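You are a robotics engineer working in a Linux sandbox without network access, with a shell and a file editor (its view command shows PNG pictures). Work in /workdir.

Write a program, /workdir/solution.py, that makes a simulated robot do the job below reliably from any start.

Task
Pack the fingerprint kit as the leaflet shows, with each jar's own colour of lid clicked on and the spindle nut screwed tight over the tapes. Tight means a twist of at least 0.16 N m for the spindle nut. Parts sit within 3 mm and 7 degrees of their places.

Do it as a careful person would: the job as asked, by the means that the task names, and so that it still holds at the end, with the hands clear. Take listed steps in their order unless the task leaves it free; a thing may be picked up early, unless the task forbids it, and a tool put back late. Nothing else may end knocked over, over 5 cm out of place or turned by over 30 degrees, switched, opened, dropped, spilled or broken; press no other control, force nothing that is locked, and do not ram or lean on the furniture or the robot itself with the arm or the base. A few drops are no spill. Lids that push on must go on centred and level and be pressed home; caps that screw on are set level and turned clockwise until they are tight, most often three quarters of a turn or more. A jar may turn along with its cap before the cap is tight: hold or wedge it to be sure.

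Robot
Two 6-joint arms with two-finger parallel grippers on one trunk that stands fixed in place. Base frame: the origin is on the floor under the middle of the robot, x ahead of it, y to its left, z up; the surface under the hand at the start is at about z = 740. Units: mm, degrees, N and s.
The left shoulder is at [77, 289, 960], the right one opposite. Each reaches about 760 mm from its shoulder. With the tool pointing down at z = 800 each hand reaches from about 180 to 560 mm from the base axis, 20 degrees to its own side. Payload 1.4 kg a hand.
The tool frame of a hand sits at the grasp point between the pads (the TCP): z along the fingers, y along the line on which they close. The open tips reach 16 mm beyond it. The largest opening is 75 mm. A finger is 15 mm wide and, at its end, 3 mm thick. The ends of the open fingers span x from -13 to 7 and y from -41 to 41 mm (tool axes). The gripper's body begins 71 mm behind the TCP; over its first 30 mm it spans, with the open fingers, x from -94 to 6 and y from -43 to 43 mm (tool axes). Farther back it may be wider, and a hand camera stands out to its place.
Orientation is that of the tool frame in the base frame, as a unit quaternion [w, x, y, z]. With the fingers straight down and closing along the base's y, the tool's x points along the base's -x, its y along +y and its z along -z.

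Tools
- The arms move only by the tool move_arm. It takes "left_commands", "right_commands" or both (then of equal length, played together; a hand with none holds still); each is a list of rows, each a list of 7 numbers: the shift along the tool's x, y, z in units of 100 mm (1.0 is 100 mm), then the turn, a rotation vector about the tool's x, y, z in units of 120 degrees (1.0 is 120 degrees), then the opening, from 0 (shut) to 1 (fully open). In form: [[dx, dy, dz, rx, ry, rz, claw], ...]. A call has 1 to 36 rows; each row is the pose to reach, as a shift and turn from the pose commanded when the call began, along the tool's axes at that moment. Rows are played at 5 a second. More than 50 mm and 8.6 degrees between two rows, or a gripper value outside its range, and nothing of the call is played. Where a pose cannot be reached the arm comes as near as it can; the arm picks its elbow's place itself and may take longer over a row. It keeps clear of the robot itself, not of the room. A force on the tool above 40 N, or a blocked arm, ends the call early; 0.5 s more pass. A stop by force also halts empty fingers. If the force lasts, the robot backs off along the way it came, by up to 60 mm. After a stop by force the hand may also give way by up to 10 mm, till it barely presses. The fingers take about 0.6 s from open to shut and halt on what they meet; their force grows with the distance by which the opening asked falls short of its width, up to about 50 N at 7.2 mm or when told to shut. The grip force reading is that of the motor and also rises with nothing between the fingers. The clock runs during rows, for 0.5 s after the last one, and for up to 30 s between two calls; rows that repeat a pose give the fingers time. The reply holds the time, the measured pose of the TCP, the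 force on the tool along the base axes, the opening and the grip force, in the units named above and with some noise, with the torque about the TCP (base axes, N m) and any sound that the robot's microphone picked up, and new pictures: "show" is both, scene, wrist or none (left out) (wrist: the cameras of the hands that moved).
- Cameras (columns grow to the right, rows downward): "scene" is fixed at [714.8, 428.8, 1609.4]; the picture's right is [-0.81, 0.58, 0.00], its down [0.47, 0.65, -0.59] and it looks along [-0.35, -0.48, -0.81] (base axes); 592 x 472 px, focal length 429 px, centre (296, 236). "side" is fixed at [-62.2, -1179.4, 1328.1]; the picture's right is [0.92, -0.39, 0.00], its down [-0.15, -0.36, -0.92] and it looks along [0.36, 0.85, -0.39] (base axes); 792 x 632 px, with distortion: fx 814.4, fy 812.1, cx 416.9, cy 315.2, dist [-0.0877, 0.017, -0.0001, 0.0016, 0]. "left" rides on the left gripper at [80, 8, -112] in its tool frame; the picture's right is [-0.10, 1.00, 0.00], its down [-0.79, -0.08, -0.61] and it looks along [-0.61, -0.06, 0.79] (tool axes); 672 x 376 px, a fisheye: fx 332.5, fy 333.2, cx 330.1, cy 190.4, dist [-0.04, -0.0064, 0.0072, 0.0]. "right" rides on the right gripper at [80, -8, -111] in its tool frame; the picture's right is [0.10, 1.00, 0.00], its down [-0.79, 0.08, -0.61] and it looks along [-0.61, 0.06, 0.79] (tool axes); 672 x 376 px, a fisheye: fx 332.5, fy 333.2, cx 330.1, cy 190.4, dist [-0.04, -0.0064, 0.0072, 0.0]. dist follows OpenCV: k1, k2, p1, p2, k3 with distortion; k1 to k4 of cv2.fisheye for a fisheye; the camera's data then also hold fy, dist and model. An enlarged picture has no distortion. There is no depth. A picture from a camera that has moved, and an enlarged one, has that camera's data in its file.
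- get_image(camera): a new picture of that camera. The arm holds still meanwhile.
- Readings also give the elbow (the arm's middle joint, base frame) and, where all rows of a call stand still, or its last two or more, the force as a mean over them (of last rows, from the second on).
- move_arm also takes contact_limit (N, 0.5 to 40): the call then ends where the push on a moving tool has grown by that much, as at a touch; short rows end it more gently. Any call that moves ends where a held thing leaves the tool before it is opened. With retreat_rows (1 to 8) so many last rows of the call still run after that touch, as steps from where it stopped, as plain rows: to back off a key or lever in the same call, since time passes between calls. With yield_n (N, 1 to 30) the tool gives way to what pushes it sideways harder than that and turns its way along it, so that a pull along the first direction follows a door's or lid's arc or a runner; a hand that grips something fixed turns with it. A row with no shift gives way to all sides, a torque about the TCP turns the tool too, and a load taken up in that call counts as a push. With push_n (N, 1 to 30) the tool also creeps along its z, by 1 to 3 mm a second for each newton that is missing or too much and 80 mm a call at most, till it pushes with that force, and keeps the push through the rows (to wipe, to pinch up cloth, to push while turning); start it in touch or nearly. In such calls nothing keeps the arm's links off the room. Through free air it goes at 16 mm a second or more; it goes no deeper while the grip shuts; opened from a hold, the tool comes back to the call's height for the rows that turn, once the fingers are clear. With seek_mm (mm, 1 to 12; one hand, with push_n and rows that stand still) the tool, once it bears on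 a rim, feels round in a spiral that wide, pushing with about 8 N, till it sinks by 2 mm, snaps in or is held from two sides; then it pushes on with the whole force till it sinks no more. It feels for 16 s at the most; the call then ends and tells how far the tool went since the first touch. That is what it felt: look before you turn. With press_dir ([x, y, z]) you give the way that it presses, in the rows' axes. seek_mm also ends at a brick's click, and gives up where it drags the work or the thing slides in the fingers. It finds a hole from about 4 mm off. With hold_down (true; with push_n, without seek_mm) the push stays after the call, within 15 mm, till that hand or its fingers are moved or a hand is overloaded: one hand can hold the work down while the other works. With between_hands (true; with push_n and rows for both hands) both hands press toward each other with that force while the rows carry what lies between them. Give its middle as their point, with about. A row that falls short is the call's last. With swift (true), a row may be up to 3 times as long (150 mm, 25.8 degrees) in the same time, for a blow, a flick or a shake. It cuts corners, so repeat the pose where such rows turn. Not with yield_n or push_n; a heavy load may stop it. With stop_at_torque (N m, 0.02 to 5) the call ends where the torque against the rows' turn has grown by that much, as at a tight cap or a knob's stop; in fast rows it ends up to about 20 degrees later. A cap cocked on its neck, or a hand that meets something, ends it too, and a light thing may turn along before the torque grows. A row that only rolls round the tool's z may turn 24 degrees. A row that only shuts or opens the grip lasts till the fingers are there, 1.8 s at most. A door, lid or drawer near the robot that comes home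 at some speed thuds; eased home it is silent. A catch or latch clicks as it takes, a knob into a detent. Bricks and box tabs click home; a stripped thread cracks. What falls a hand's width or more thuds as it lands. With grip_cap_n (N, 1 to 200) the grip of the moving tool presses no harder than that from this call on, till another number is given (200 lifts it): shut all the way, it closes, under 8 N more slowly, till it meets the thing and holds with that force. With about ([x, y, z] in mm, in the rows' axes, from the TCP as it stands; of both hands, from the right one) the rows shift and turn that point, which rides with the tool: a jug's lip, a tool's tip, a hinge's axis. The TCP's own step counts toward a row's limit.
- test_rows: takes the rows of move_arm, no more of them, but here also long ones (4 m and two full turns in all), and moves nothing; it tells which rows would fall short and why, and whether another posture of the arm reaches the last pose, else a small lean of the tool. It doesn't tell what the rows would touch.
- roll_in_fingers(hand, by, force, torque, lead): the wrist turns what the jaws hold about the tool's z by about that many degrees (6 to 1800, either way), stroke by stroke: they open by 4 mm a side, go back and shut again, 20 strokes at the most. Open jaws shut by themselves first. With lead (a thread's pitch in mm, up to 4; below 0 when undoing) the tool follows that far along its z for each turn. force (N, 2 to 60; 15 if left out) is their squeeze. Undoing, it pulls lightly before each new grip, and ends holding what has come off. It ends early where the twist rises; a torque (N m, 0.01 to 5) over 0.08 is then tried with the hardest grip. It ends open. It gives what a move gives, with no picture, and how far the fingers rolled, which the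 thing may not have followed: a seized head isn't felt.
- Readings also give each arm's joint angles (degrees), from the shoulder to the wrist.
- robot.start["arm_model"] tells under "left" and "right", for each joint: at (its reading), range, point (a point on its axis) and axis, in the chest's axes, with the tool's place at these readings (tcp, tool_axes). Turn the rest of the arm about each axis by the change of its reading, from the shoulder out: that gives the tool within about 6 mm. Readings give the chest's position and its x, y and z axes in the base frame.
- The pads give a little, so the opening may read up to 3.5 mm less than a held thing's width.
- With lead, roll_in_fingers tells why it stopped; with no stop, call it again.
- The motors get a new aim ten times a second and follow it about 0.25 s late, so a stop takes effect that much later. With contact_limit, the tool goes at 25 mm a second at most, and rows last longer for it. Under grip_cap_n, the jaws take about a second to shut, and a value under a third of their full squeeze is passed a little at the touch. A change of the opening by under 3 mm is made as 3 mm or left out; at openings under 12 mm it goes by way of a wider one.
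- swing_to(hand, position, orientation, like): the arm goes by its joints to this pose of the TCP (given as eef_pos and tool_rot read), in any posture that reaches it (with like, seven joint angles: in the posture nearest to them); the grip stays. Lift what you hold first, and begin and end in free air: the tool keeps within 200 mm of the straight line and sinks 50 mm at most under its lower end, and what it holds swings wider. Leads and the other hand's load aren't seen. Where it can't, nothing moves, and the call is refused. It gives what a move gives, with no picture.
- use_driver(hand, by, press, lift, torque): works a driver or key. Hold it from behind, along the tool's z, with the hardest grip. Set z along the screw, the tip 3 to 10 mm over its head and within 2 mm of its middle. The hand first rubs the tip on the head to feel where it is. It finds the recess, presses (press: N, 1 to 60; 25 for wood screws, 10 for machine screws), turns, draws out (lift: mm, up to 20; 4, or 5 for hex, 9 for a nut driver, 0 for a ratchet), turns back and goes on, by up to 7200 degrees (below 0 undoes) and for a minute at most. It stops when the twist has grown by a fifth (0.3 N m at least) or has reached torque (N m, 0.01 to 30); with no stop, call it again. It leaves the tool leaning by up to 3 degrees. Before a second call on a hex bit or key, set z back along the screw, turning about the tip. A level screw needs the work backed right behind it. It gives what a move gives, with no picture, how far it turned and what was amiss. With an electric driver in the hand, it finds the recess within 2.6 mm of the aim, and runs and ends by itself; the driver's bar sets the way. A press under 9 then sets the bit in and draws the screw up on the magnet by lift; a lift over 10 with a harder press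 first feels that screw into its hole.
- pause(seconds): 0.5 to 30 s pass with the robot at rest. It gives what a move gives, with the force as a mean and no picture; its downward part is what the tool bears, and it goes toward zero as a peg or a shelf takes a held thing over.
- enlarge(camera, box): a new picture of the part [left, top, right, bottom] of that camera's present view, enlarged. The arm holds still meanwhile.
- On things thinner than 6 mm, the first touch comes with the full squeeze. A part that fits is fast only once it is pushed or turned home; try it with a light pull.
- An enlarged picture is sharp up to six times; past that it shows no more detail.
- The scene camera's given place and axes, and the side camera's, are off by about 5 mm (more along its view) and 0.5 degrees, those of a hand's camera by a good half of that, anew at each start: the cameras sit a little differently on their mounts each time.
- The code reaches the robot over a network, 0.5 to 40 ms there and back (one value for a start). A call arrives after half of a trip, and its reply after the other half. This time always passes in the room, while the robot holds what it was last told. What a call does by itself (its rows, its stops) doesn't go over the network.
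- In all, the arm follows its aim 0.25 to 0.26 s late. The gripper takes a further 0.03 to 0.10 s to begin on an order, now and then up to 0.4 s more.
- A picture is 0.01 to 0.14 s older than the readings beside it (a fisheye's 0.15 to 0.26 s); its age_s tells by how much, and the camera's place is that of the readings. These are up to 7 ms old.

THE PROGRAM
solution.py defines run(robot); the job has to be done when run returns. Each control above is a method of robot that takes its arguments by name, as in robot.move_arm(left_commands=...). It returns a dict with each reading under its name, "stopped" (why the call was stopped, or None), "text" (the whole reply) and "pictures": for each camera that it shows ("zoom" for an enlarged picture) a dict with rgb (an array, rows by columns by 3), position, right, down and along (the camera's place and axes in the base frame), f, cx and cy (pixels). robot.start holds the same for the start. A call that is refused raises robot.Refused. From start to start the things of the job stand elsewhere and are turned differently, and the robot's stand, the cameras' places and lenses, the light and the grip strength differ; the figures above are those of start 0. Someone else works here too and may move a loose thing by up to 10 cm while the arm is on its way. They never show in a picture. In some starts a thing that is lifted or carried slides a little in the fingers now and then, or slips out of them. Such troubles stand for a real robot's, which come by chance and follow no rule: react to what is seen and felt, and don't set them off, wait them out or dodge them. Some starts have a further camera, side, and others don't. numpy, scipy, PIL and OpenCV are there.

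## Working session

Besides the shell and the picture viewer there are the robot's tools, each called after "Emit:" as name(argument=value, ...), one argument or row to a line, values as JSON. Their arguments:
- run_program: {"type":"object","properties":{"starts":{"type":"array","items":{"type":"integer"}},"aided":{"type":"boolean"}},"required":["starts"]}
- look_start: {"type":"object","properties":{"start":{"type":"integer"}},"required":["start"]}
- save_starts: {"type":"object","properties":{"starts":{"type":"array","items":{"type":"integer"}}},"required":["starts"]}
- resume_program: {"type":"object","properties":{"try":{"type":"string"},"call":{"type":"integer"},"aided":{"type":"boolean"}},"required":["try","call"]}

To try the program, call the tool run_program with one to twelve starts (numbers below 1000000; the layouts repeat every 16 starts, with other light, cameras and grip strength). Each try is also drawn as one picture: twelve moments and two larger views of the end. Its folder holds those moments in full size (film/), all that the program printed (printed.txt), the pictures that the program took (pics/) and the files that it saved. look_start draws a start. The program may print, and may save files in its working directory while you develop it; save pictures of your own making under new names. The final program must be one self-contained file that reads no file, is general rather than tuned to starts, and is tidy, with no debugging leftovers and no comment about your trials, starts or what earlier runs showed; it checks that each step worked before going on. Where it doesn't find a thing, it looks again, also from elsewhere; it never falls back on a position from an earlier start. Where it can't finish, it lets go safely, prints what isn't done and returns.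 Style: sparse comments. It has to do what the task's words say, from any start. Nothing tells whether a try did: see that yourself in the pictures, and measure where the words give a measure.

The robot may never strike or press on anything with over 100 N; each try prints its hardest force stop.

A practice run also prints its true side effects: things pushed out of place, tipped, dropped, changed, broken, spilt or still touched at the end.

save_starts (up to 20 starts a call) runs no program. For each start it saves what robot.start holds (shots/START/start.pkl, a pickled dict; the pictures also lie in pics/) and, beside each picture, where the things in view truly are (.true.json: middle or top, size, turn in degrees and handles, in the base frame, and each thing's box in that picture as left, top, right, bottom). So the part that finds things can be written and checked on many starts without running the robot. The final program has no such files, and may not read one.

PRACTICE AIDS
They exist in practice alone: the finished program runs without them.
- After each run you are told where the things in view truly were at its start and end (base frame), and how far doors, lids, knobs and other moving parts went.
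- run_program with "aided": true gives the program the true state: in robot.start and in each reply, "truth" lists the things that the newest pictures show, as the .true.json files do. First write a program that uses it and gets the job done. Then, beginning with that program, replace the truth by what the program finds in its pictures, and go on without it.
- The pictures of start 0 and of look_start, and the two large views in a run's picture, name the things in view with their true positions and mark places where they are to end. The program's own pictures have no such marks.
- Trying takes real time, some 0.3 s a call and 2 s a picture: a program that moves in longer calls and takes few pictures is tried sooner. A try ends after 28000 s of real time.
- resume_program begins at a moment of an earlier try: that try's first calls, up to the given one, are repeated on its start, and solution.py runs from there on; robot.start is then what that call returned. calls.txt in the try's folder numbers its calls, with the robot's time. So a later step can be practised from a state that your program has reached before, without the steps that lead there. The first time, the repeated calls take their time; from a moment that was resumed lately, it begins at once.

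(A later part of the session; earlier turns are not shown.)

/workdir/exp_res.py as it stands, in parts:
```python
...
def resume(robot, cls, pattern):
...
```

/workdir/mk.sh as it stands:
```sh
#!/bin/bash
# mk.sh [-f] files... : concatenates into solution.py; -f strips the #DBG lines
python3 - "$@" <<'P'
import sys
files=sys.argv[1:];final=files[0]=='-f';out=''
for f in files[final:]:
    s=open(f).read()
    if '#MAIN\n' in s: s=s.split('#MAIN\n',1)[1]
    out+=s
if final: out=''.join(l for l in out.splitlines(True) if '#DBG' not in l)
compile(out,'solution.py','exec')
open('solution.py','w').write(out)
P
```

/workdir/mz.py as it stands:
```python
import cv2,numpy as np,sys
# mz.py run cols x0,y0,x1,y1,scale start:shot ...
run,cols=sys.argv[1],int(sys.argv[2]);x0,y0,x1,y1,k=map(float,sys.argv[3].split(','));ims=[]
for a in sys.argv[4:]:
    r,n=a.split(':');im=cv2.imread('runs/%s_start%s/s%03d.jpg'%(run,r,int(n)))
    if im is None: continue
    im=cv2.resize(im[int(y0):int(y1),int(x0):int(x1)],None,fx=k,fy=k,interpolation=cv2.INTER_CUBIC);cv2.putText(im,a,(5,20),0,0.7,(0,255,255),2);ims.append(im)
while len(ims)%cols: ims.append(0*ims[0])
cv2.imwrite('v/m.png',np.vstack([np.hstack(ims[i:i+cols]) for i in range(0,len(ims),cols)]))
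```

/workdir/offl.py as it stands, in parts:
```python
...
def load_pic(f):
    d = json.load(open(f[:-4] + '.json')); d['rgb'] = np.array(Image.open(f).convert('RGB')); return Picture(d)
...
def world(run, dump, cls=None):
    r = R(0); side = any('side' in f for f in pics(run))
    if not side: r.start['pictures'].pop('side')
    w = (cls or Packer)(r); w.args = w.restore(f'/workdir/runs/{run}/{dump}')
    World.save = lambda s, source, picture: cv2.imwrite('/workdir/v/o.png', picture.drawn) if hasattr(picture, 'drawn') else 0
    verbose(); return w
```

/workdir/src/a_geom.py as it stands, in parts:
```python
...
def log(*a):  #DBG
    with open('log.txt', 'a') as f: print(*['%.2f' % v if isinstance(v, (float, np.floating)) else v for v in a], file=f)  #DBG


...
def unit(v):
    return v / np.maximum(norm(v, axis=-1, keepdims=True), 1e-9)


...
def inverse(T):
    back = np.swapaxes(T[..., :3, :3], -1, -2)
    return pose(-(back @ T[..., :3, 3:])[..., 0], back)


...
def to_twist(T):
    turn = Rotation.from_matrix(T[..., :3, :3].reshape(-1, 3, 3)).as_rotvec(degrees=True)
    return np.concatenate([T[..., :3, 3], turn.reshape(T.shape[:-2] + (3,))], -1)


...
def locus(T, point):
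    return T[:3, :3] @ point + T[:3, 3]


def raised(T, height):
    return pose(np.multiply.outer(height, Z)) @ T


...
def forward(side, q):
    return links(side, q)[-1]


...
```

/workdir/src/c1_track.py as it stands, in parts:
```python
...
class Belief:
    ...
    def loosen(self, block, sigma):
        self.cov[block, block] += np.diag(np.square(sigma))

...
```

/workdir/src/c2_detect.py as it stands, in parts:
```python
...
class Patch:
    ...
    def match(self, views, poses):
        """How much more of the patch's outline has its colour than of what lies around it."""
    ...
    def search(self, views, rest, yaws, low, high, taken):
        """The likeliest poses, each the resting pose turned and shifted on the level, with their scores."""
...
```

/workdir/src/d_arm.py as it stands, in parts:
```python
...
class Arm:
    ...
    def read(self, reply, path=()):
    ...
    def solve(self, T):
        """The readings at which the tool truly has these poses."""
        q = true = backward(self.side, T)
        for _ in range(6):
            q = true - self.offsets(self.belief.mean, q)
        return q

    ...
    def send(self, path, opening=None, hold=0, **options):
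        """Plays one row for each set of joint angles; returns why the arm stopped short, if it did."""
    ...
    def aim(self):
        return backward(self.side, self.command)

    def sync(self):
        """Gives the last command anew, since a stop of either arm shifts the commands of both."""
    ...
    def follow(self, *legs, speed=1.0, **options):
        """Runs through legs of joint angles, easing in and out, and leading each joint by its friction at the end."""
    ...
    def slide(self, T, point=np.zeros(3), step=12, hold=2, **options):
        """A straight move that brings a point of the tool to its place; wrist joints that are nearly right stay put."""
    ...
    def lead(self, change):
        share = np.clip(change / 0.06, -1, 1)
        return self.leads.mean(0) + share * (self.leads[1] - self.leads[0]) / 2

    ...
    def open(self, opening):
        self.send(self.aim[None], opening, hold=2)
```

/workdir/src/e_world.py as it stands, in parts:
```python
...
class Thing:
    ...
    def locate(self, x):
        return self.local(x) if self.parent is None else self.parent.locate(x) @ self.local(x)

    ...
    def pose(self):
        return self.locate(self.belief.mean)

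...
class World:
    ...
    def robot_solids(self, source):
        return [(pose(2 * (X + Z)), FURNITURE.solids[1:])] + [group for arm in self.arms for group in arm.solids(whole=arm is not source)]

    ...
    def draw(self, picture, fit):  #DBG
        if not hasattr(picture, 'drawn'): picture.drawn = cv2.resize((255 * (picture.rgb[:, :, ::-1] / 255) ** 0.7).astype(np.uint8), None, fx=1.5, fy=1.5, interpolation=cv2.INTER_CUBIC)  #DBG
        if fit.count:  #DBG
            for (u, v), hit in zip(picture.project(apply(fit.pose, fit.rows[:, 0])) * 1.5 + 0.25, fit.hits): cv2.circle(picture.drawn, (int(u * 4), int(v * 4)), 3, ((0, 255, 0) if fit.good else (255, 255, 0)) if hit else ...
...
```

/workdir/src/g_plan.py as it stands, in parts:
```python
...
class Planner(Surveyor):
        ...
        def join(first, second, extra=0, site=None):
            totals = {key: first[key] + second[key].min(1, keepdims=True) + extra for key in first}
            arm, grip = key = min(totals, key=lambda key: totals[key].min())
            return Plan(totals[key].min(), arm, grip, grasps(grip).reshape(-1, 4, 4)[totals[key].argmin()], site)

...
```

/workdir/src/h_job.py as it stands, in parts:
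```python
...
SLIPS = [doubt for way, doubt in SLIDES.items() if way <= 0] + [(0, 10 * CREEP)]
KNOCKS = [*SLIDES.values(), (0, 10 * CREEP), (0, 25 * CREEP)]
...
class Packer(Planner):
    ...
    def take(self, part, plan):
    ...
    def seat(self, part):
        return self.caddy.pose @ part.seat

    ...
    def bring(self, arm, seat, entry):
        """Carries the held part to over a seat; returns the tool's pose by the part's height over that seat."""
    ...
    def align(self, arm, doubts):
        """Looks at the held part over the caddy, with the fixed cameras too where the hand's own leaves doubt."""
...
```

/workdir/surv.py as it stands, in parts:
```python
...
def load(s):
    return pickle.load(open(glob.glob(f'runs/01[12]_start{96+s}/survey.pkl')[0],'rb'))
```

View /workdir/v/m.png

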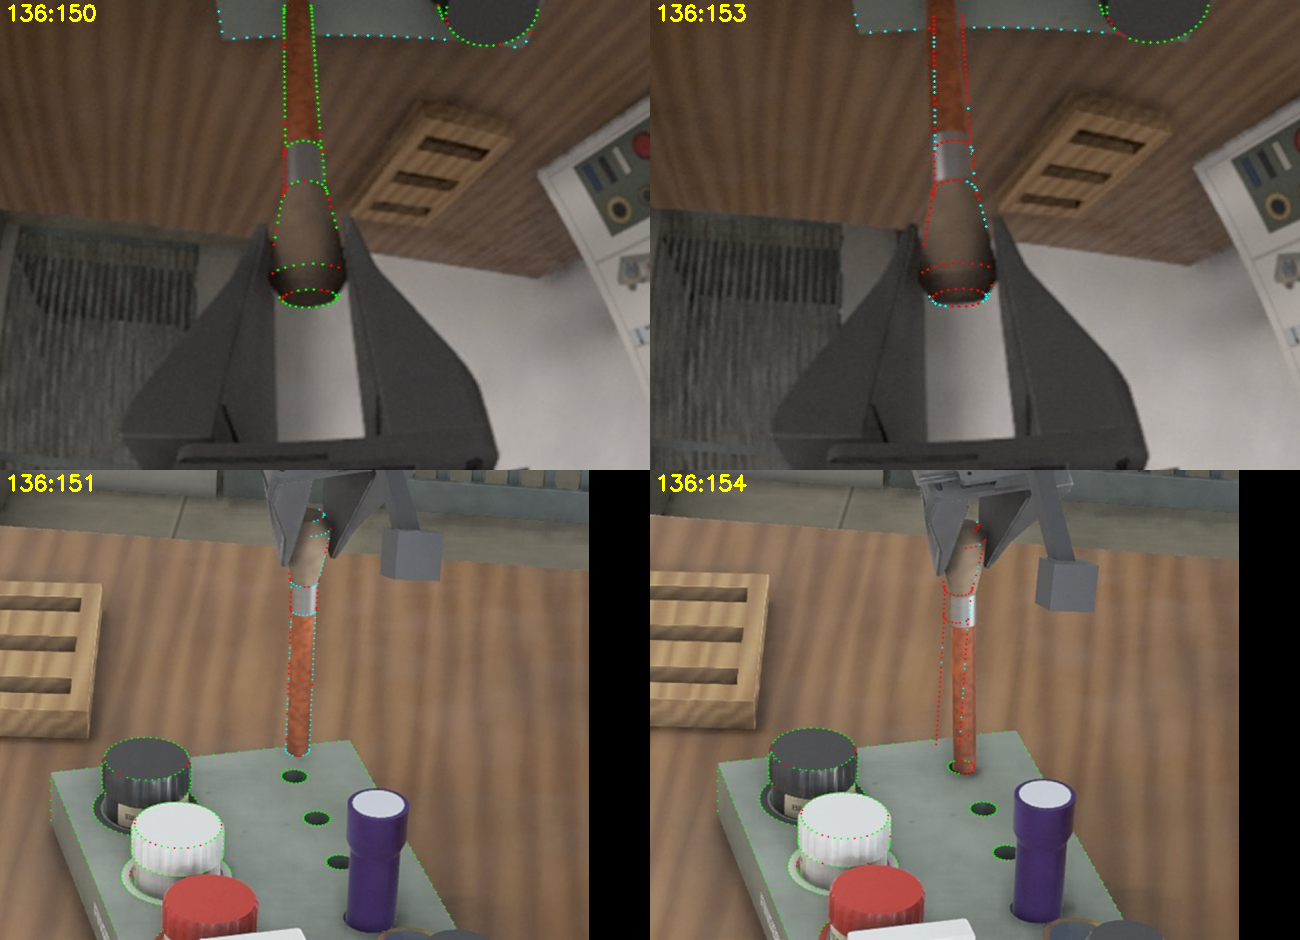

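```bash
cd /workdir && cat exp_res.py; cat exp_a.py | head -40; cat > t34.py <<'E'
import re,glob,sys,numpy as np
for f in sorted(glob.glob(sys.argv[1]+'/log.txt')):
    M=[];E=[]
    for l in open(f):
        m=re.match(r'    lower \[(.*)\] dq \[(.*)\] err \[(.*)\]',l)
        if m:
            v,dq,e=[np.array(x.split(),float) for x in m.groups()]
            if abs(dq[3])<3.5 and abs(dq[4])<.01: M.append(v);E.append(e)
    M=np.array(M);E=np.array(E);r=lambda a:1.48*np.median(abs(a-np.median(a,0)),0)
    print(f[5:17],len(M),'med',np.median(M,0).round(2),'sd',r(M).round(2),'err sd',r(E).round(2),'RIM',open(f).read().count('RIM'))
E
python3 t34.py 'runs/04[13]_start*'; grep -n "" runs/043_start141/calls.txt | sed -n 1,12p | cut -c1-200
```

```text
#MAIN


def resume(robot, cls, pattern):
    import glob
    start = dict(robot.start); start['pictures'] = {}
    for name in ('scene', 'side', 'left', 'right'):
        try: start['pictures'][name] = robot.get_image(camera=name)['pictures'][name]
        except robot.Refused: pass
    class R:
        def __getattr__(s, k): return getattr(robot, k)
    r = R(); r.start = start
    w = cls(r)
    here = np.r_[start['left_eef_pos'], start['right_eef_pos']]
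    best = None
    for f in glob.glob('/workdir/runs/' + pattern):
        d = pickle.load(open(f, 'rb'))
        e = norm(np.concatenate([forward(s, a[0]['q'])[:3, 3] for s, a in zip((1, -1), d['arms'])]) - here) + abs(max(float(a[0].get('clock', 0)) for a in d['arms']) - start['clock'])
        if best is None or e < best[0]: best = e, f
    log('===== resume', best)
    return w, w.restore(best[1])
#MAIN
def run(robot):
    w = Packer.__new__(Packer)
    get = lambda key: np.array(robot.start[f'left_{key}'])
    q0 = get('joint angles')[[0, 1, 3, 4, 5, 6]]
    print(q0)
    cmd = forward(1, PARKED)
    for q in ([3.26,19,146.42,24.16,90.38,-6.93],[3.26,5,146.42,35,90.38,-6.93],[3.26,0,146.42,35,90.38,-6.93]):
        poses = forward(1, np.array([[3,0,100,70,90,0],q,[3,0,100,70,90,0]]))
        rows = np.c_[to_twist(inverse(cmd) @ poses) / np.repeat([100, 120], 3), np.ones(3)]
        r = robot.test_rows(left_commands=rows.tolist())
        print({k: v for k, v in r.items() if k != 'pictures'})
041_start128 41 med [-0.13 -0.2  -0.08] sd [0.58 0.74 0.84] err sd [0.04 0.22 0.38 0.44 0.04 0.06] RIM 6
041_start129 44 med [-0.28  0.04  0.17] sd [0.95 0.73 0.98] err sd [0.06 0.15 0.28 0.34 0.04 0.05] RIM 3
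041_start130 51 med [-0.69 -0.04 -0.01] sd [1.44 0.71 1.21] err sd [0.06 0.19 0.5  0.41 0.06 0.06] RIM 1
041_start131 39 med [-0.26  0.08 -0.35] sd [0.83 0.81 0.53] err sd [0.07 0.27 0.44 0.41 0.04 0.09] RIM 0
041_start132 37 med [-0.14  0.07  0.52] sd [0.8  0.78 1.18] err sd [0.06 0.16 0.38 0.3  0.03 0.06] RIM 2
041_start133 65 med [-0.47  0.12  0.  ] sd [1.04 0.86 1.18] err sd [0.04 0.18 0.4  0.46 0.06 0.04] RIM 9
041_start134 42 med [ 0.04 -0.18  0.1 ] sd [0.74 0.75 0.95] err sd [0.06 0.21 0.36 0.36 0.03 0.1 ] RIM 2
041_start135 56 med [-0.04 -0.11  0.07] sd [0.98 1.09 1.6 ] err sd [0.09 0.2  0.29 0.35 0.06 0.04] RIM 12
043_start136 48 med [-0.08  0.44  0.42] sd [0.79 0.84 1.32] err sd [0.08 0.17 0.4  0.26 0.04 0.07] RIM 6
043_start137 40 med [-0.47  0.06 -0.14] sd [0.83 0.81 0.69] err sd [0.07 0.18 0.22 0.25 0.04 0.04] RIM 0
043_start138 45 med [-0.12  0.1   0.02] sd [0.84 1.3  1.17] err sd [0.07 0.25 0.5  0.4  0.04 0.04] RIM 2
043_start139 25 med [-0.3   0.15 -0.28] sd [0.65 0.81 1.2 ] err sd [0.06 0.27 0.41 0.38 0.04 0.04] RIM 4
043_start140 36 med [-0.22  0.06 -0.18] sd [0.89 0.62 0.67] err sd [0.06 0.18 0.26 0.37 0.04 0.05] RIM 0
043_start141 40 med [-1.12 -0.34 -0.88] sd [0.92 0.55 1.33] err sd [0.05 0.27 0.49 0.38 0.05 0.04] RIM 3
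043_start142 54 med [-0.32  0.43  0.08] sd [1.35 0.77 0.8 ] err sd [0.09 0.17 0.33 0.33 0.04 0.07] RIM 3
043_start143 43 med [-0.44  0.2  -0.34] sd [0.9  0.68 0.92] err sd [0.07 0.15 0.22 0.3  0.04 0.07] RIM 1
1:1 0.8 s swing_to
2:2 1.6 s swing_to
3:3 2.3 s swing_to
4:4 4.9 s move_arm
5:5 5.7 s swing_to
6:6 8.8 s move_arm
7:7 8.8 s get_image
8:8 8.9 s get_image
9:9 8.9 s enlarge
10:10 9.0 s enlarge
11:11 9.0 s enlarge
12:12 9.1 s enlarge
```

```bash
cd /workdir && cat > calls.py <<'E'
import sys,pickle,glob,re
d='runs/'+sys.argv[1]
calls=[l.split() for l in open(d+'/calls.txt')]
shot=0
for l in open(d+'/log.txt'):
    if l.startswith('   shot'): shot=int(l.split()[1])
    if l.startswith(('=====','FAILURE')):
        try: s=pickle.load(open(d+'/d%03d.pkl'%shot,'rb'))
        except Exception: continue
        t=max(float(a[0]['clock']) for a in s['arms'])
        c=[c for c in calls if c[3] in('move_arm','swing_to') and abs(float(c[1])-t)<0.11]
        print(l.strip()[:50].ljust(50),'d%03d'%shot,t,c[:1])
E
python3 calls.py 043_start141; python3 calls.py 043_start136; cat exp_servo.py | head -50
```

```text
===== white jar 41.36                              d041 142.8 [['69', '142.8', 's', 'move_arm']]
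===== red jar 45.30                                d047 176.0 [['89', '176.0', 's', 'move_arm']]
===== black lid 49.39                              d053 213.2 [['110', '213.2', 's', 'move_arm']]
===== white lid 54.13                              d059 255.5 [['133', '255.5', 's', 'move_arm']]
===== red lid 57.72                                d065 297.7 [['161', '297.7', 's', 'move_arm']]
===== white cards 65.24                            d071 340.1 [['183', '340.1', 's', 'move_arm']]
===== black cards 69.37                            d087 417.2 [['244', '417.2', 's', 'move_arm']]
===== ink box 71.06                                d093 457.7 [['265', '457.7', 's', 'move_arm']]
===== lower tape 73.88                             d102 494.7 [['292', '494.7', 's', 'move_arm']]
===== upper tape 77.96                             d108 532.2 [['315', '532.2', 's', 'move_arm']]
===== spindle nut 82.51                            d114 565.0 [['335', '565.0', 's', 'move_arm']]
FAILURE black jar its place is out of reach        d038 121.3 [['58', '121.3', 's', 'move_arm']]
FAILURE black jar its place is out of reach        d039 127.0 [['63', '127.0', 's', 'swing_to']]
===== white jar 45.83                              d049 186.8 [['115', '186.8', 's', 'move_arm']]
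===== red jar 50.03                                d055 234.7 [['147', '234.7', 's', 'move_arm']]
===== black lid 54.17                              d061 270.2 [['167', '270.2', 's', 'move_arm']]
===== white lid 57.23                              d067 305.8 [['189', '305.8', 's', 'move_arm']]
===== red lid 60.86                                d073 353.6 [['215', '353.6', 's', 'move_arm']]
===== white cards 64.83                            d079 396.1 [['238', '396.1', 's', 'move_arm']]
===== black cards 66.63                            d085 437.8 [['261', '437.8', 's', 'move_arm']]
===== ink box 68.32                                d091 477.5 [['282', '477.5', 's', 'move_arm']]
===== lower tape 70.56                             d100 527.9 [['313', '527.9', 's', 'move_arm']]
===== upper tape 74.78                             d106 563.7 [['333', '563.7', 's', 'move_arm']]
===== spindle nut 78.30                            d112 598.3 [['353', '598.3', 's', 'move_arm']]
===== torch 88.51                                  d131 869.3 [['446', '869.3', 's', 'move_arm']]
===== loupe 92.39                                  d137 909.2 [['468', '909.2', 's', 'move_arm']]
===== outer brush 98.22                            d143 944.8 [['488', '944.8', 's', 'move_arm']]
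===== inner brush 114.40                           d198 1042.1 [['585', '1042.1', 's', 'move_arm']]
===== wand 120.58                                  d204 1084.6 [['609', '1084.6', 's', 'move_arm']]
from h_job import *
#MAIN
def run(robot):
    w=Packer(robot);rec=[];rng=np.random.default_rng(0)
    for a in w.arms: w.park(a)
    for a,p,h,pit in ((w.arms[0],(270,330),0,0),(w.arms[1],(410,-215),10,30)):
        a.follow([a.solve(tool_pose((*p,900),h,pit))],opening=0);a.slide(tool_pose((*p,810),h,pit),hold=1)
        a.slide(tool_pose((*p,720),h,pit),speed=.1,contact_limit=4)
        T=forward(a.side,a.q);a.slide(raised(a.pose,20));a.sync()
        a.follow([backward(a.side,raised(T,-2))],speed=.1,hold=1)
        for i in range(14):
            c=backward(a.side,raised(T,-2-min(i,6)*1.2))+rng.normal(size=6)*[.3,.1,.1,.8,1.5,3]*(i>3)
            r=a.send(np.linspace(a.aim,c,4)[1:],hold=3)
            if r['stopped']: break
            rec.append((a.side,c.copy(),a.q.copy(),a.force,a.torque))
        a.slide(raised(a.pose,60));a.sync();a.follow([a.solve(tool_pose((*p,930),h,pit))]);w.park(a)
    pickle.dump(rec,open('servo.pkl','wb'))
```

```bash
cd /workdir && cat > exp_a.py <<'E'
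#MAIN
def swing(arm, q):
    arm.command = forward(arm.side, q)
    arm.sync()

def run(robot):
    w, _ = resume(robot, Packer, '043_start141/d*.pkl')
    part = w.parts['white cards']
    plan = w.plan(part); w.take(part, plan); arm = plan.arm
    target = w.bring(arm, lambda: w.seat(part), part.kind.entry)
    w.align(arm, SLIPS)
    foot = w.foot(arm); T = target(45)
    miss = lambda T: locus(arm.pose, foot) - locus(T, foot)
    for i in range(8):
        arm.slide(raised(T, 10), foot, hold=0); arm.sync(); arm.slide(T, foot); print('A', miss(T), arm.goal - arm.q, arm.clock)
    for i in range(8):
        swing(arm, arm.solve(raised(T, 10))); q = arm.solve(T); swing(arm, q + arm.lead(q - arm.q)); m = miss(T); c = arm.clock
        arm.send(arm.aim[None], hold=1); m2 = miss(T); e = q - arm.q
        q = arm.solve(raised(T, -11)); swing(arm, q + arm.lead(q - arm.q))
        print('B', m, m2, e, 'deeper', miss(raised(T, -11)), c, arm.clock)
    for i in range(6):
        swing(arm, arm.solve(raised(T, 10) @ pose(np.random.normal(size=3) * 2))); q = arm.solve(T); swing(arm, q + arm.lead(q - arm.q)); m = miss(T); e = q - arm.q
        q = arm.solve(raised(T, -11)); swing(arm, q + arm.lead(q - arm.q))
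        print('C', m, e, 'deeper', miss(raised(T, -11)))
E
./mk.sh src/[a-h]*.py exp_res.py exp_a.py
```

```text
(no output)
```

Emit:
resume_program(
  try="043_start141",
  call=183,
)

```text
start 141: the program ran to its end; ended at 434 s after 92 calls; force stops 0; side effects: fk pack white is still touched; picture: runs/044_start141/film.png
truly, at the start (base frame, mm): kit caddy middle [529.0, 61.0, 788.0], turned -98.0 degrees; powder jar middle [453.0, 286.0, 763.0], turned -136.0 degrees; powder jar middle [367.0, 243.0, 763.0], turned -78.0 degrees; powder jar middle [372.0, 357.0, 763.0], turned 43.0 degrees; powder brush middle [560.0, 398.0, 813.0], turned -91.0 degrees; powder brush middle [558.0, 294.0, 813.0], turned -91.0 degrees; magnetic wand middle [559.0, 346.0, 797.0], turned -91.0 degrees; card pack middle [543.0, -245.0, 781.0], turned -89.0 degrees; card pack middle [544.0, -293.0, 781.0], turned -89.0 degrees; ink box middle [542.0, -197.0, 781.0], turned -89.0 degrees; ultraviolet torch middle [393.0, -382.0, 783.0], turned -175.0 degrees; brass loupe middle [388.0, -206.0, 762.0], turned 69.0 degrees; lifting tape roll middle [367.0, -85.0, 752.0], turned 120.0 degrees; lifting tape roll middle [343.0, -315.0, 752.0], turned 63.0 degrees; jar lid middle [729.0, 478.0, 747.0], turned 79.0 degrees; jar lid middle [477.0, 446.0, 747.0], turned -119.0 degrees
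truly, at the end (base frame, mm): kit caddy middle [529.0, 61.0, 788.0], turned -98.0 degrees; powder jar middle [506.0, 190.0, 775.0], turned 170.0 degrees; powder jar middle [497.0, 126.0, 775.0], turned -2.0 degrees; powder jar middle [490.0, 61.0, 775.0], turned -101.0 degrees; powder brush middle [560.0, 398.0, 813.0], turned -91.0 degrees; powder brush middle [558.0, 294.0, 813.0], turned -91.0 degrees; magnetic wand middle [559.0, 346.0, 797.0], turned -91.0 degrees; card pack middle [479.0, 0.0, 819.0], turned -97.0 degrees; card pack middle [544.0, -293.0, 781.0], turned -89.0 degrees; ink box middle [542.0, -197.0, 781.0], turned -89.0 degrees; ultraviolet torch middle [393.0, -382.0, 783.0], turned -175.0 degrees; brass loupe middle [388.0, -206.0, 762.0], turned 69.0 degrees; lifting tape roll middle [367.0, -85.0, 752.0], turned 120.0 degrees; lifting tape roll middle [343.0, -315.0, 752.0], turned 63.0 degrees; jar lid middle [506.0, 190.0, 796.0], turned 53.0 degrees; jar lid middle [497.0, 126.0, 796.0], turned -162.0 degrees
A [-1.84 -0.56 -1.36] [ 0.07  0.   -0.06 -0.06 -0.    0.04] 369.2
A [-3.21 -1.05 -3.01] [ 0.01  0.19 -1.05  0.51  0.05  0.05] 372.9
A [0.39 0.35 3.38] [-0.01 -0.14  1.05 -0.76  0.07  0.03] 376.5
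A [-2.17 -0.71 -1.66] [ 0.03  0.07 -0.66  0.32  0.06  0.04] 380.2
A [-0.41 -0.    1.04] [ 0.01 -0.12  0.46 -0.33  0.05 -0.02] 383.6
A [ 0.09 -0.02  1.19] [ 0.03 -0.42  0.95 -0.63  0.01 -0.05] 387.0
A [-2.22 -0.7  -1.59] [ 0.    0.04 -0.43  0.16  0.09  0.02] 390.5
A [-2.18 -0.66 -2.22] [ 0.02  0.21 -0.91  0.55  0.03  0.07] 394.1
B [-1.69 -0.98 -0.7 ] [-1.22 -0.91 -0.79] [-0.04 -0.5   0.64 -0.6  -0.06  0.02] deeper [-2.02 -0.18  0.71] 395.7 397.4
B [-0.28 -0.1   1.25] [-0.62 -0.28  0.54] [-0.03 -0.23  0.56 -0.44  0.01  0.08] deeper [-2.94 -0.78 -0.98] 398.9 400.6
B [-3.32 -1.64 -0.61] [-1.82 -0.76 -0.67] [ 0.01 -0.09 -0.03 -0.17  0.05  0.08] deeper [-1.55 -0.79  0.5 ] 402.2 403.9
B [-3.87 -2.47 -1.87] [-1.85 -1.11 -1.31] [-0.01  0.13 -0.53  0.21  0.06  0.04] deeper [-1.94 -0.79  0.76] 405.5 407.2
B [-2.03 -1.99  0.98] [-0.83 -0.73  0.36] [-0.1  -0.05  0.14 -0.2  -0.04  0.03] deeper [-2.05 -0.17  0.09] 408.8 410.4
B [-2.6  -1.71  0.72] [-0.77 -0.48  0.86] [-0.05 -0.18  0.54 -0.49  0.06  0.07] deeper [-3.78 -1.27 -1.97] 412.0 413.7
B [ 1.13 -0.28  3.47] [-1.37 -1.36 -1.1 ] [ 0.01  0.01 -0.23  0.02 -0.12  0.03] deeper [-2.7  -0.94 -0.63] 415.3 417.0
B [-1.82 -1.21  0.86] [-0.78 -0.6   0.99] [ 0.   -0.07  0.33 -0.36 -0.04  0.09] deeper [-3.44 -0.88 -0.87] 418.6 420.3
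C [-1.9  -0.52  1.65] [ 0.01 -0.12  0.52 -0.71  0.06  0.05] deeper [-2.12  0.18  0.6 ]
C [-0.5  -0.25  0.56] [-0.07 -0.27  0.48 -0.51 -0.05  0.  ] deeper [-4.84 -2.54 -3.82]
C [-4.88 -2.14 -1.87] [ 0.07 -0.11  0.05 -0.8   0.09  0.12] deeper [-2.13  0.11  1.05]
C [-0.89 -0.09  1.79] [ 0.02 -0.17  0.64 -0.77  0.06 -0.01] deeper [-4.94 -3.46 -4.15]
C [ 0.04 -3.42  1.88] [ 0.06 -0.13  0.67 -0.86  0.06 -0.01] deeper [-1.81 -1.43 -1.11]
C [-2.94 -2.48 -1.45] [ 0.03 -0.5   0.79 -1.12  0.07  0.03] deeper [-1.21 -0.55  0.93]
```

```bash
cd /workdir && cat > exp_a.py <<'E'
#MAIN
def swing(arm, q):
    arm.command = forward(arm.side, q)
    arm.sync()

def run(robot):
    w, _ = resume(robot, Packer, '043_start141/d*.pkl')
    part = w.parts['white cards']
    plan = w.plan(part); w.take(part, plan); arm = plan.arm
    target = w.bring(arm, lambda: w.seat(part), part.kind.entry)
    foot = w.foot(arm); T = target(45)
    lo, hi = arm.solve(T), arm.solve(raised(T, 12))
    print('q', lo, 'up', hi - lo)
    def series(q, n):
        out = [arm.q - q]
        for _ in range(n): arm.read(robot.pause(seconds=0.5)); out.append(arm.q - q)
        return ' '.join(str(o[1:4]) for o in out)
    for i in range(5):
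        swing(arm, hi); a = series(hi, 2); swing(arm, lo); print('S up', a, '| down', series(lo, 4))
    for i in range(5):
        arm.follow([hi]); a = series(hi, 2); arm.send(np.linspace(hi, lo, 4)[1:]); print('M up', a, '| down', series(lo, 4))
    for i in range(5):
        arm.follow([hi]); a = series(hi, 2); arm.send(np.linspace(hi, lo, 16)[1:]); print('slow up', a, '| down', series(lo, 4))
E
./mk.sh src/[a-h]*.py exp_res.py exp_a.py
```

```text
(no output)
```

Emit:
resume_program(
  try="043_start141",
  call=183,
)

```text
start 141: the program ran to its end; ended at 501 s after 137 calls; force stops 0; side effects: fk pack white is still touched; picture: runs/045_start141/film.png
truly, at the start (base frame, mm): kit caddy middle [529.0, 61.0, 788.0], turned -98.0 degrees; powder jar middle [453.0, 286.0, 763.0], turned -136.0 degrees; powder jar middle [367.0, 243.0, 763.0], turned -78.0 degrees; powder jar middle [372.0, 357.0, 763.0], turned 43.0 degrees; powder brush middle [560.0, 398.0, 813.0], turned -91.0 degrees; powder brush middle [558.0, 294.0, 813.0], turned -91.0 degrees; magnetic wand middle [559.0, 346.0, 797.0], turned -91.0 degrees; card pack middle [543.0, -245.0, 781.0], turned -89.0 degrees; card pack middle [544.0, -293.0, 781.0], turned -89.0 degrees; ink box middle [542.0, -197.0, 781.0], turned -89.0 degrees; ultraviolet torch middle [393.0, -382.0, 783.0], turned -175.0 degrees; brass loupe middle [388.0, -206.0, 762.0], turned 69.0 degrees; lifting tape roll middle [367.0, -85.0, 752.0], turned 120.0 degrees; lifting tape roll middle [343.0, -315.0, 752.0], turned 63.0 degrees; jar lid middle [729.0, 478.0, 747.0], turned 79.0 degrees; jar lid middle [477.0, 446.0, 747.0], turned -119.0 degrees
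truly, at the end (base frame, mm): kit caddy middle [529.0, 61.0, 788.0], turned -98.0 degrees; powder jar middle [506.0, 190.0, 775.0], turned 170.0 degrees; powder jar middle [497.0, 126.0, 775.0], turned -2.0 degrees; powder jar middle [490.0, 61.0, 775.0], turned -101.0 degrees; powder brush middle [560.0, 398.0, 813.0], turned -91.0 degrees; powder brush middle [558.0, 294.0, 813.0], turned -91.0 degrees; magnetic wand middle [559.0, 346.0, 797.0], turned -91.0 degrees; card pack middle [475.0, -1.0, 831.0], turned -97.0 degrees; card pack middle [544.0, -293.0, 781.0], turned -89.0 degrees; ink box middle [542.0, -197.0, 781.0], turned -89.0 degrees; ultraviolet torch middle [393.0, -382.0, 783.0], turned -175.0 degrees; brass loupe middle [388.0, -206.0, 762.0], turned 69.0 degrees; lifting tape roll middle [367.0, -85.0, 752.0], turned 120.0 degrees; lifting tape roll middle [343.0, -315.0, 752.0], turned 63.0 degrees; jar lid middle [506.0, 190.0, 796.0], turned 53.0 degrees; jar lid middle [497.0, 126.0, 796.0], turned -162.0 degrees
 [-0.06  0.07  0.71] [-0.08  0.39  0.26] [-0.07  0.4   0.26] [-0.07  0.4   0.26] [-0.08  0.41  0.27]
S up [-0.01  0.4  -1.01] [-0.05  0.54 -0.8 ] [-0.06  0.55 -0.78] | down [-0.09 -0.02  0.74] [-0.12  0.43  0.17] [-0.12  0.43  0.17] [-0.12  0.43  0.17] [-0.12  0.43  0.17]
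S up [-0.1   0.74 -1.17] [-0.08  0.69 -0.63] [-0.08  0.67 -0.64] | down [-0.16  0.55  0.5 ] [-0.16  0.56  0.13] [-0.16  0.56  0.13] [-0.2   0.63  0.1 ] [-0.2   0.63  0.1 ]
S up [-0.12  0.56 -1.04] [-0.12  0.55 -0.66] [-0.12  0.53 -0.67] | down [-0.18  0.26  0.61] [-0.2   0.55  0.11] [-0.2   0.54  0.14] [-0.2   0.54  0.14] [-0.2   0.54  0.14]
S up [-0.09  0.09 -0.93] [-0.12  0.07 -0.32] [-0.11  0.07 -0.33] | down [-0.16  0.17  0.74] [-0.18  0.39  0.26] [-0.18  0.4   0.27] [-0.18  0.4   0.27] [-0.17  0.39  0.28]
M up [-0.18  0.35 -0.39] [-0.22  0.29  0.08] [-0.22  0.27  0.08] | down [ 0.06 -0.64  1.  ] [ 0.05 -0.56  0.79] [ 0.06 -0.55  0.79] [ 0.06 -0.54  0.79] [ 0.07 -0.53  0.79]
M up [-0.    0.06 -0.06] [-0.    0.04  0.1 ] [-0.02  0.02  0.1 ] | down [-0.05  0.72  0.55] [-0.08  0.77  0.23] [-0.09  0.76  0.23] [-0.1   0.76  0.23] [-0.11  0.75  0.23]
M up [-0.   -0.16  0.2 ] [-0.07  0.14  0.19] [-0.08  0.14  0.19] | down [ 0.   -0.68  1.04] [ 0.   -0.65  0.88] [ 0.02 -0.67  0.9 ] [ 0.04 -0.67  0.89] [ 0.05 -0.66  0.89]
M up [-0.03  0.23 -0.05] [-0.06  0.21  0.14] [-0.07  0.18  0.15] | down [-0.06 -0.32  0.94] [-0.05 -0.13  0.61] [-0.06 -0.12  0.63] [-0.07 -0.07  0.6 ] [-0.06 -0.07  0.6 ]
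M up [-0.26  0.88 -0.54] [-0.25  0.65 -0.19] [-0.26  0.65 -0.19] | down [-0.13 -0.51  1.04] [-0.14 -0.47  0.87] [-0.13 -0.46  0.87] [-0.12 -0.46  0.87] [-0.11 -0.44  0.87]
slow up [-0.11 -0.14  0.04] [-0.09 -0.24  0.34] [-0.1  -0.24  0.35] | down [ 0.25 -0.68  0.96] [ 0.24 -0.65  0.92] [ 0.25 -0.65  0.91] [ 0.24 -0.63  0.93] [ 0.25 -0.63  0.93]
slow up [ 0.25 -0.58  0.33] [ 0.28 -0.78  0.6 ] [ 0.27 -0.77  0.6 ] | down [ 0.22 -0.24  0.72] [ 0.23 -0.26  0.7 ] [ 0.23 -0.25  0.71] [ 0.24 -0.25  0.7 ] [ 0.23 -0.24  0.71]
slow up [0.12 0.03 0.01] [0.08 0.04 0.23] [0.07 0.03 0.23] | down [0.05 0.31 0.43] [0.04 0.35 0.32] [0.04 0.35 0.32] [0.01 0.42 0.3 ] [0.01 0.42 0.3 ]
slow up [-0.09  0.28 -0.15] [-0.1   0.18  0.17] [-0.1   0.16  0.16] | down [-0.04 -0.45  0.79] [-0.02 -0.46  0.77] [-0.01 -0.45  0.77] [ 0.01 -0.46  0.78] [ 0.03 -0.47  0.8 ]
slow up [-0.2   0.44 -0.2 ] [-0.24  0.45 -0.06] [-0.25  0.45 -0.05] | down [-0.1  -0.02  0.69] [-0.09  0.01  0.63] [-0.11  0.07  0.59] [-0.09  0.04  0.61] [-0.09  0.06  0.61]
```

```bash
cd /workdir && head -2 runs/045_start141/printed.txt | cut -c1-200; cat > exp_a.py <<'E'
#MAIN
def swing(arm, q):
    arm.command = forward(arm.side, q)
    arm.sync()
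    arm.read(arm.robot.pause(seconds=0.5))

def run(robot):
    w, _ = resume(robot, Packer, '043_start141/d*.pkl')
    part = w.parts['white cards']
    plan = w.plan(part); w.take(part, plan); arm = plan.arm
    target = w.bring(arm, lambda: w.seat(part), part.kind.entry)
    foot = w.foot(arm); T = target(70)
    lo, hi = arm.solve(T), arm.solve(raised(T, 12))
    miss = lambda: locus(arm.pose, foot) - locus(T, foot)
    def creep(n):
        a, b = forward(arm.side, arm.solve(raised(T, np.array([0, -15]))))
        way = unit(arm.command[:3, :3].T @ (b[:3, 3] - a[:3, 3]))
        t = arm.clock
        r = robot.move_arm(right_commands=[[0, 0, 0, 0, 0, 0, 0]] * n, push_n=3, press_dir=way.tolist())
        arm.read(r); m = miss(); arm.read(robot.pause(seconds=0.5))
        return m, miss(), round(arm.clock - t, 1), [l for l in r['text'].split('\n') if not l.startswith(('left_', 'right_', 'chest', 'clock'))]
    for i in range(8):
        swing(arm, hi); swing(arm, lo + arm.lead(lo - hi)); m = miss(); arm.send(arm.aim[None]); m2 = miss()
        print('S', m, m2, *creep(1 + i // 4))
    for i in range(6):
        swing(arm, hi); arm.slide(T, foot); m = miss()
        print('M', m, *creep(2))
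    swing(arm, hi)
E
./mk.sh src/[a-h]*.py exp_res.py exp_a.py
```

```text
q [ 33.8   59.74  42.04  69.3   74.6  -48.3 ] up [ 0.11 -0.13 -2.59  2.66  0.04  0.02]
S up [-0.03  1.04 -1.04] [-0.01  0.29 -0.44] [-0.01  0.27 -0.44] | down [-0.06  0.07  0.71] [-0.08  0.39  0.26] [-0.07  0.4   0.26] [-0.07  0.4   0.26] [-0.08  0.41  0.27]
```

Emit:
resume_program(
  try="043_start141",
  call=183,
)

```text
start 141: the program ran to its end; ended at 451 s after 105 calls; force stops 0; side effects: fk pack white is still touched; picture: runs/046_start141/film.png
truly, at the start (base frame, mm): kit caddy middle [529.0, 61.0, 788.0], turned -98.0 degrees; powder jar middle [453.0, 286.0, 763.0], turned -136.0 degrees; powder jar middle [367.0, 243.0, 763.0], turned -78.0 degrees; powder jar middle [372.0, 357.0, 763.0], turned 43.0 degrees; powder brush middle [560.0, 398.0, 813.0], turned -91.0 degrees; powder brush middle [558.0, 294.0, 813.0], turned -91.0 degrees; magnetic wand middle [559.0, 346.0, 797.0], turned -91.0 degrees; card pack middle [543.0, -245.0, 781.0], turned -89.0 degrees; card pack middle [544.0, -293.0, 781.0], turned -89.0 degrees; ink box middle [542.0, -197.0, 781.0], turned -89.0 degrees; ultraviolet torch middle [393.0, -382.0, 783.0], turned -175.0 degrees; brass loupe middle [388.0, -206.0, 762.0], turned 69.0 degrees; lifting tape roll middle [367.0, -85.0, 752.0], turned 120.0 degrees; lifting tape roll middle [343.0, -315.0, 752.0], turned 63.0 degrees; jar lid middle [729.0, 478.0, 747.0], turned 79.0 degrees; jar lid middle [477.0, 446.0, 747.0], turned -119.0 degrees
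truly, at the end (base frame, mm): kit caddy middle [529.0, 61.0, 788.0], turned -98.0 degrees; powder jar middle [506.0, 190.0, 775.0], turned 170.0 degrees; powder jar middle [497.0, 126.0, 775.0], turned -2.0 degrees; powder jar middle [490.0, 61.0, 775.0], turned -101.0 degrees; powder brush middle [560.0, 398.0, 813.0], turned -91.0 degrees; powder brush middle [558.0, 294.0, 813.0], turned -91.0 degrees; magnetic wand middle [559.0, 346.0, 797.0], turned -91.0 degrees; card pack middle [479.0, 2.0, 868.0], turned -97.0 degrees; card pack middle [544.0, -293.0, 781.0], turned -89.0 degrees; ink box middle [542.0, -197.0, 781.0], turned -89.0 degrees; ultraviolet torch middle [393.0, -382.0, 783.0], turned -175.0 degrees; brass loupe middle [388.0, -206.0, 762.0], turned 69.0 degrees; lifting tape roll middle [367.0, -85.0, 752.0], turned 120.0 degrees; lifting tape roll middle [343.0, -315.0, 752.0], turned 63.0 degrees; jar lid middle [506.0, 190.0, 796.0], turned 53.0 degrees; jar lid middle [497.0, 126.0, 796.0], turned -162.0 degrees
S [-3.08  0.78 -2.11] [-3.13  0.75 -2.12] [-3.11  0.48 -3.74] [-2.74  0.72 -3.62] 1.8 ["right joints allow a turn about the tool's z of: [20.0, -70.0]"]
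S [-2.91  1.01 -1.89] [-2.9   1.03 -1.81] [-3.08  1.07 -3.16] [-2.98  1.2  -3.29] 1.7 ["right joints allow a turn about the tool's z of: [20.0, -70.0]"]
S [-1.32  1.33  0.96] [-1.37  1.29  0.88] [-1.45  1.39 -0.1 ] [-1.41  1.44 -0.14] 1.8 ["right joints allow a turn about the tool's z of: [20.0, -70.0]"]
S [-3.25  1.16 -2.67] [-3.22  1.18 -2.57] [-2.79  1.31 -2.72] [-2.51  1.49 -2.52] 1.8 ["right joints allow a turn about the tool's z of: [20.0, -70.0]"]
S [-3.03  0.94 -1.69] [-2.94  0.99 -1.68] [-2.46  1.49 -3.29] [-2.76  1.45 -4.62] 2.0 ["right joints allow a turn about the tool's z of: [20.0, -70.0]"]
S [-3.04  1.74 -2.06] [-3.12  1.71 -2.05] [-3.51  1.73 -5.04] [-3.27  1.81 -5.48] 2.0 ["right joints allow a turn about the tool's z of: [20.0, -70.0]"]
S [-2.97  0.87 -2.37] [-2.97  0.87 -2.37] [-3.43  0.75 -5.02] [-3.05  1.08 -4.89] 1.9 ["right joints allow a turn about the tool's z of: [20.0, -70.0]"]
S [-2.41  1.67 -0.27] [-2.41  1.67 -0.27] [-2.75  1.53 -3.26] [-2.52  1.66 -3.26] 2.0 ["right joints allow a turn about the tool's z of: [20.0, -70.0]"]
M [-3.55  0.77 -0.88] [-4.28  0.07 -4.37] [-4.1   0.09 -4.65] 2.0 ["right joints allow a turn about the tool's z of: [30.0, -70.0]"]
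M [-2.7   0.68 -1.55] [-3.18  0.32 -5.12] [-2.63  0.66 -4.8 ] 2.0 ["right joints allow a turn about the tool's z of: [20.0, -70.0]"]
M [-3.6  -0.01 -3.15] [-3.14  0.43 -4.68] [-3.78  0.2  -5.61] 2.1 ["right joints allow a turn about the tool's z of: [20.0, -70.0]"]
M [-2.77  0.13 -1.44] [-3.39  0.18 -4.45] [-3.17  0.4  -4.43] 2.0 ["right joints allow a turn about the tool's z of: [20.0, -70.0]"]
M [-1.29  1.16  0.21] [-2.36  1.06 -3.73] [-2.05  1.35 -3.71] 2.0 ["right joints allow a turn about the tool's z of: [20.0, -70.0]"]
M [-3.2   0.34 -2.38] [-2.84  0.96 -4.11] [-3.77  0.5  -5.26] 2.0 ["right joints allow a turn about the tool's z of: [20.0, -70.0]"]
```

```bash
cd /workdir; cat > t35.py <<'E'
import re,glob,sys,numpy as np,collections
R=[]
for f in sorted(glob.glob(sys.argv[1]+'/log.txt')):
    cur=None
    for l in open(f):
        if l.startswith('====='): part=l.split()[-2]
        if l.startswith('plan '): pitch=float(re.search(r'pitch (\S+)',l)[1])
        m=re.match(r'  bring \S+ \S+ \S+ \[(.*)\]',l)
        if m: cur=dict(part=part,pitch=pitch,q=np.array(m[1].split(),float),f=f[5:17],pre=None)
        m=re.match(r'    lower \[(.*?)\]',l)
        if m and cur: cur['pre']=np.array(m[1].split(),float)
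        if cur and l.startswith(('  RIM','  seated','  press','  first')):
            cur['rim']=l.startswith('  RIM');R.append(cur);cur=None
def tab(key):
    g=collections.defaultdict(list)
    for r in R: g[key(r)].append(r['rim'])
    print('  '.join('%s: %d/%d'%(k,sum(v),len(v)) for k,v in sorted(g.items())))
tab(lambda r:r['part']);tab(lambda r:int(r['q'][2]//10*10));tab(lambda r:int(r['pitch']//10*10));tab(lambda r:round(np.hypot(*r['pre'][:2])*2.5)/2.5);tab(lambda r:round(r['pre'][2]))
E
python3 t35.py 'runs/04[13]_start*'
```

```text
box: 7/16  brush: 4/28  cards: 7/32  jar: 0/48  lid: 9/48  loupe: 0/14  nut: 0/14  tape: 0/30  torch: 4/14  wand: 0/14
40: 1/3  50: 6/27  60: 14/115  70: 3/33  80: 2/22  90: 1/18  100: 1/8  110: 2/22  120: 0/5  130: 1/4  140: 0/1
-30: 1/2  -20: 1/5  -10: 4/80  0: 5/43  10: 3/39  20: 5/29  30: 9/40  40: 3/16  50: 0/4
0.0: 0/10  0.4: 5/81  0.8: 11/91  1.2: 10/62  1.6: 4/10  2.0: 0/1  2.4: 0/2  3.2: 1/1
-3: 1/1  -2: 3/15  -1: 12/58  0: 7/114  1: 5/56  2: 3/12  3: 0/2
```

```bash
cd /workdir && cat offl.py; cat ed.py; cat > t36.py <<'E'
from offl import *
w=world('043_start141','d071.pkl')
w=w[0] if isinstance(w,tuple) else w
arm=w.arms[1];x=w.belief.mean
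print(x[arm.errors].reshape(3,6),x[arm.base])
for q in ([33.8,59.74,42.04,69.3,74.6,-48.3],[33.8,50,60,60,74.6,-48.3],[18,80,30,28,94,4]):
    T=arm.locate(x,np.array(q,float));print(arm.solve(T)-q,to_twist(inverse(T)@arm.locate(x,arm.solve(T))))
E
python3 t36.py
```

```text
import sys; sys.path.insert(0,'/workdir/src')
from h_job import *
import a_geom, e_world, d_arm, f_survey, g_plan, h_job, json, glob
from PIL import Image
def plog(*a): print(*['%.2f' % v if isinstance(v, (float, np.floating)) else v for v in a])
def verbose(on=True):
    for m in (a_geom, e_world, d_arm, f_survey, g_plan, h_job): m.log = plog if on else (lambda *a: 0)
class R:
    class Refused(Exception): pass
    def __init__(s, n): s.start = pickle.load(open(f'/workdir/shots/{n}/start.pkl', 'rb'))
def load_pic(f):
    d = json.load(open(f[:-4] + '.json')); d['rgb'] = np.array(Image.open(f).convert('RGB')); return Picture(d)
def pics(run): return sorted(glob.glob(f'/workdir/runs/{run}/pics/*.png'))
def world(run, dump, cls=None):
    r = R(0); side = any('side' in f for f in pics(run))
    if not side: r.start['pictures'].pop('side')
    w = (cls or Packer)(r); w.args = w.restore(f'/workdir/runs/{run}/{dump}')
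    World.save = lambda s, source, picture: cv2.imwrite('/workdir/v/o.png', picture.drawn) if hasattr(picture, 'drawn') else 0
    verbose(); return w
def sub(f,a,b,n=1):
    f='src/'+f if not f.startswith(('src','exp')) else f
    s=open(f).read(); assert a in s,(f,a); open(f,'w').write(s.replace(a,b) if n==0 else s.replace(a,b,n))
[[ 0.29  0.4   0.14 -3.69  0.61  0.39]
 [ 0.02  0.02  0.   -0.02  0.01 -0.02]
 [ 0.    0.01  0.    0.06 -0.03  0.  ]] [-14.33  -3.89   4.28   0.06  -0.28   0.11]
[ 0. -0.  0.  0.  0.  0.] [-0.  0. -0.  0.  0. -0.]
[-0. -0.  0. -0.  0. -0.] [ 0.  0.  0. -0.  0.  0.]
[ 0. -0.  0.  0.  0.  0.] [ 0.  0. -0. -0.  0. -0.]
```

```bash
cd /workdir && cat inhand.py; cat slips.py | head -40; ls runs/043_start142/ | head -20; ls runs/043_start142/pics | sed -n '1,6p;$p'; ls runs/04[13]*/h*.pkl | wc -l
```

```text
from offl import *
# collects the in-hand looks: (run, dump, picture file, part, index of the look since the grasp)
def collect(pattern):
    out=[]
    for d in sorted(glob.glob('runs/'+pattern)):
        run=d[5:];P={}
        for f in pics(run):
            j=json.load(open(f[:-4]+'.json'));P[f]=np.array(j['position'])
        files=list(P);pos=np.array(list(P.values()));last=None;k=0
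        for h in sorted(glob.glob(d+'/h*.pkl')):
            D=pickle.load(open(h,'rb'));src,name,nominal=D['args']
            if src not in SIDES: continue
            k=k+1 if name==last else 0;last=name
            out.append((run,os.path.basename(h),files[norm(pos-nominal[:3,3],axis=1).argmin()],name,k))
    return out
if __name__=='__main__':
    L=collect('04[01]_*');pickle.dump(L,open('v/inhand.pkl','wb'));print(len(L))
import sys,re,glob,numpy as np
# in-hand fits before any contact that moved much
num=lambda s:[float(x) for x in re.findall(r'-?\d+\.?\d*',s)]
for d in sorted(glob.glob('runs/%s_start*'%sys.argv[1])):
    held=False;fits=[]
    for l in open(d+'/log.txt'):
        if l.startswith('====='): part=' '.join(l.split()[1:-1]);held=False
        if l.startswith('  gripped'): held=True;k=0
        if l.startswith(('  entered','  stroke','strokes','FAILURE')): held=False
        if held and l.startswith('      ') and part in l and l.split()[0] in('left','right'): fits.append(l)
        if l.startswith('   shot') and fits:
            k+=1;v=[num(f.split('share')[1]) for f in fits]
            if (v[0][3]>4 or v[0][0]<0.6) : print(d[-3:],'%-12s'%part,k,l.split()[1],' | '.join('%.2f s%.1f %s'%(x[0],x[3],np.round(x[4:],0).astype(int)) for x in v))
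            fits=[]
calls.txt
d041.pkl
d047.pkl
d053.pkl
d059.pkl
d065.pkl
d071.pkl
d077.pkl
d080.pkl
d115.pkl
d125.pkl
d137.pkl
d167.pkl
d197.pkl
d228.pkl
d259.pkl
d289.pkl
d318.pkl
d347.pkl
d353.pkl
000_left.json
000_left.png
000_right.json
000_right.png
000_scene.json
000_scene.png
999_right.png
1185
```

```bash
cd /workdir && sed -i "s/collect('04\[01\]_\*')/collect('04[013]_*')/" inhand.py && python3 inhand.py && cat > t37.py <<'E'
from offl import *
L=pickle.load(open('v/inhand.pkl','rb'))
run,h=sys.argv[1],'h%03d.pkl'%int(sys.argv[2])
_,_,f,name,k=next(x for x in L if x[:2]==(run,h))
w=world(run,h);arm=next(a for a in w.arms if a.name==w.args[0]);part=w.parts[name];pic=load_pic(f);b=w.belief;m,c=b.mean.copy(),b.cov.copy()
blinds=w.robot_solids(arm)
for shift,sigma in [(0,np.zeros(6))]+KNOCKS+[(0,[3,.2,3,.2,6,.2])]:
    b.mean,b.cov=m.copy(),c.copy();b.mean[part.block]+=shift;b.loosen(part.block,sigma)
    fit,_=w.fit(arm,pic,part,blinds)
w.draw(pic,fit);cv2.imwrite('v/o.png',pic.drawn)
E
python3 t37.py 043_start142 124
```

```text
1781
      right ink box NO share 0.39 n 22 of 57 sur 4.54 [-1.83 -0.16  0.28 -0.    1.4   0.09]
      right ink box NO share 0.41 n 29 of 67 sur 5.00 [ 1.37 -0.98 -3.15 -0.01 -2.05  0.15]
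      right ink box NO share 0.38 n 26 of 65 sur 6.36 [ 2.73 -1.34 -2.74 -0.06 -2.59  0.2 ]
      right ink box NO share 0.41 n 27 of 61 sur 5.20 [ 3.76 -0.73 -3.28 -0.04 -2.73  0.22]
      right ink box ok share 0.61 n 36 of 59 sur 6.04 [-3.69  0.33 -0.96  0.34  0.43  0.08]
      right ink box ok share 0.55 n 31 of 57 sur 4.15 [-1.75 -0.98  0.56 -0.32  0.94  0.31]
      right ink box ok share 0.69 n 36 of 53 sur 5.72 [-3.73  0.1   1.67  0.16  0.74  0.22]
      right ink box ok share 0.59 n 30 of 51 sur 3.61 [-2.17 -0.79  0.87 -0.29  1.42  0.17]
      right ink box ok share 0.65 n 34 of 49 sur 6.15 [ 1.36 -1.54 -2.92 -0.43 -1.72  0.28]
      right ink box ok share 0.50 n 35 of 57 sur 3.76 [ 7.31 -1.7  -0.53  0.14 -7.87  0.43]
      right ink box ok share 0.73 n 57 of 57 sur 2.78 [ 7.54 -4.57  0.99 -2.18 -4.03  1.38]
      right ink box ok share 0.71 n 44 of 57 sur 4.82 [ 5.62 -1.07 -6.08 -0.11 -6.7   0.17]
```

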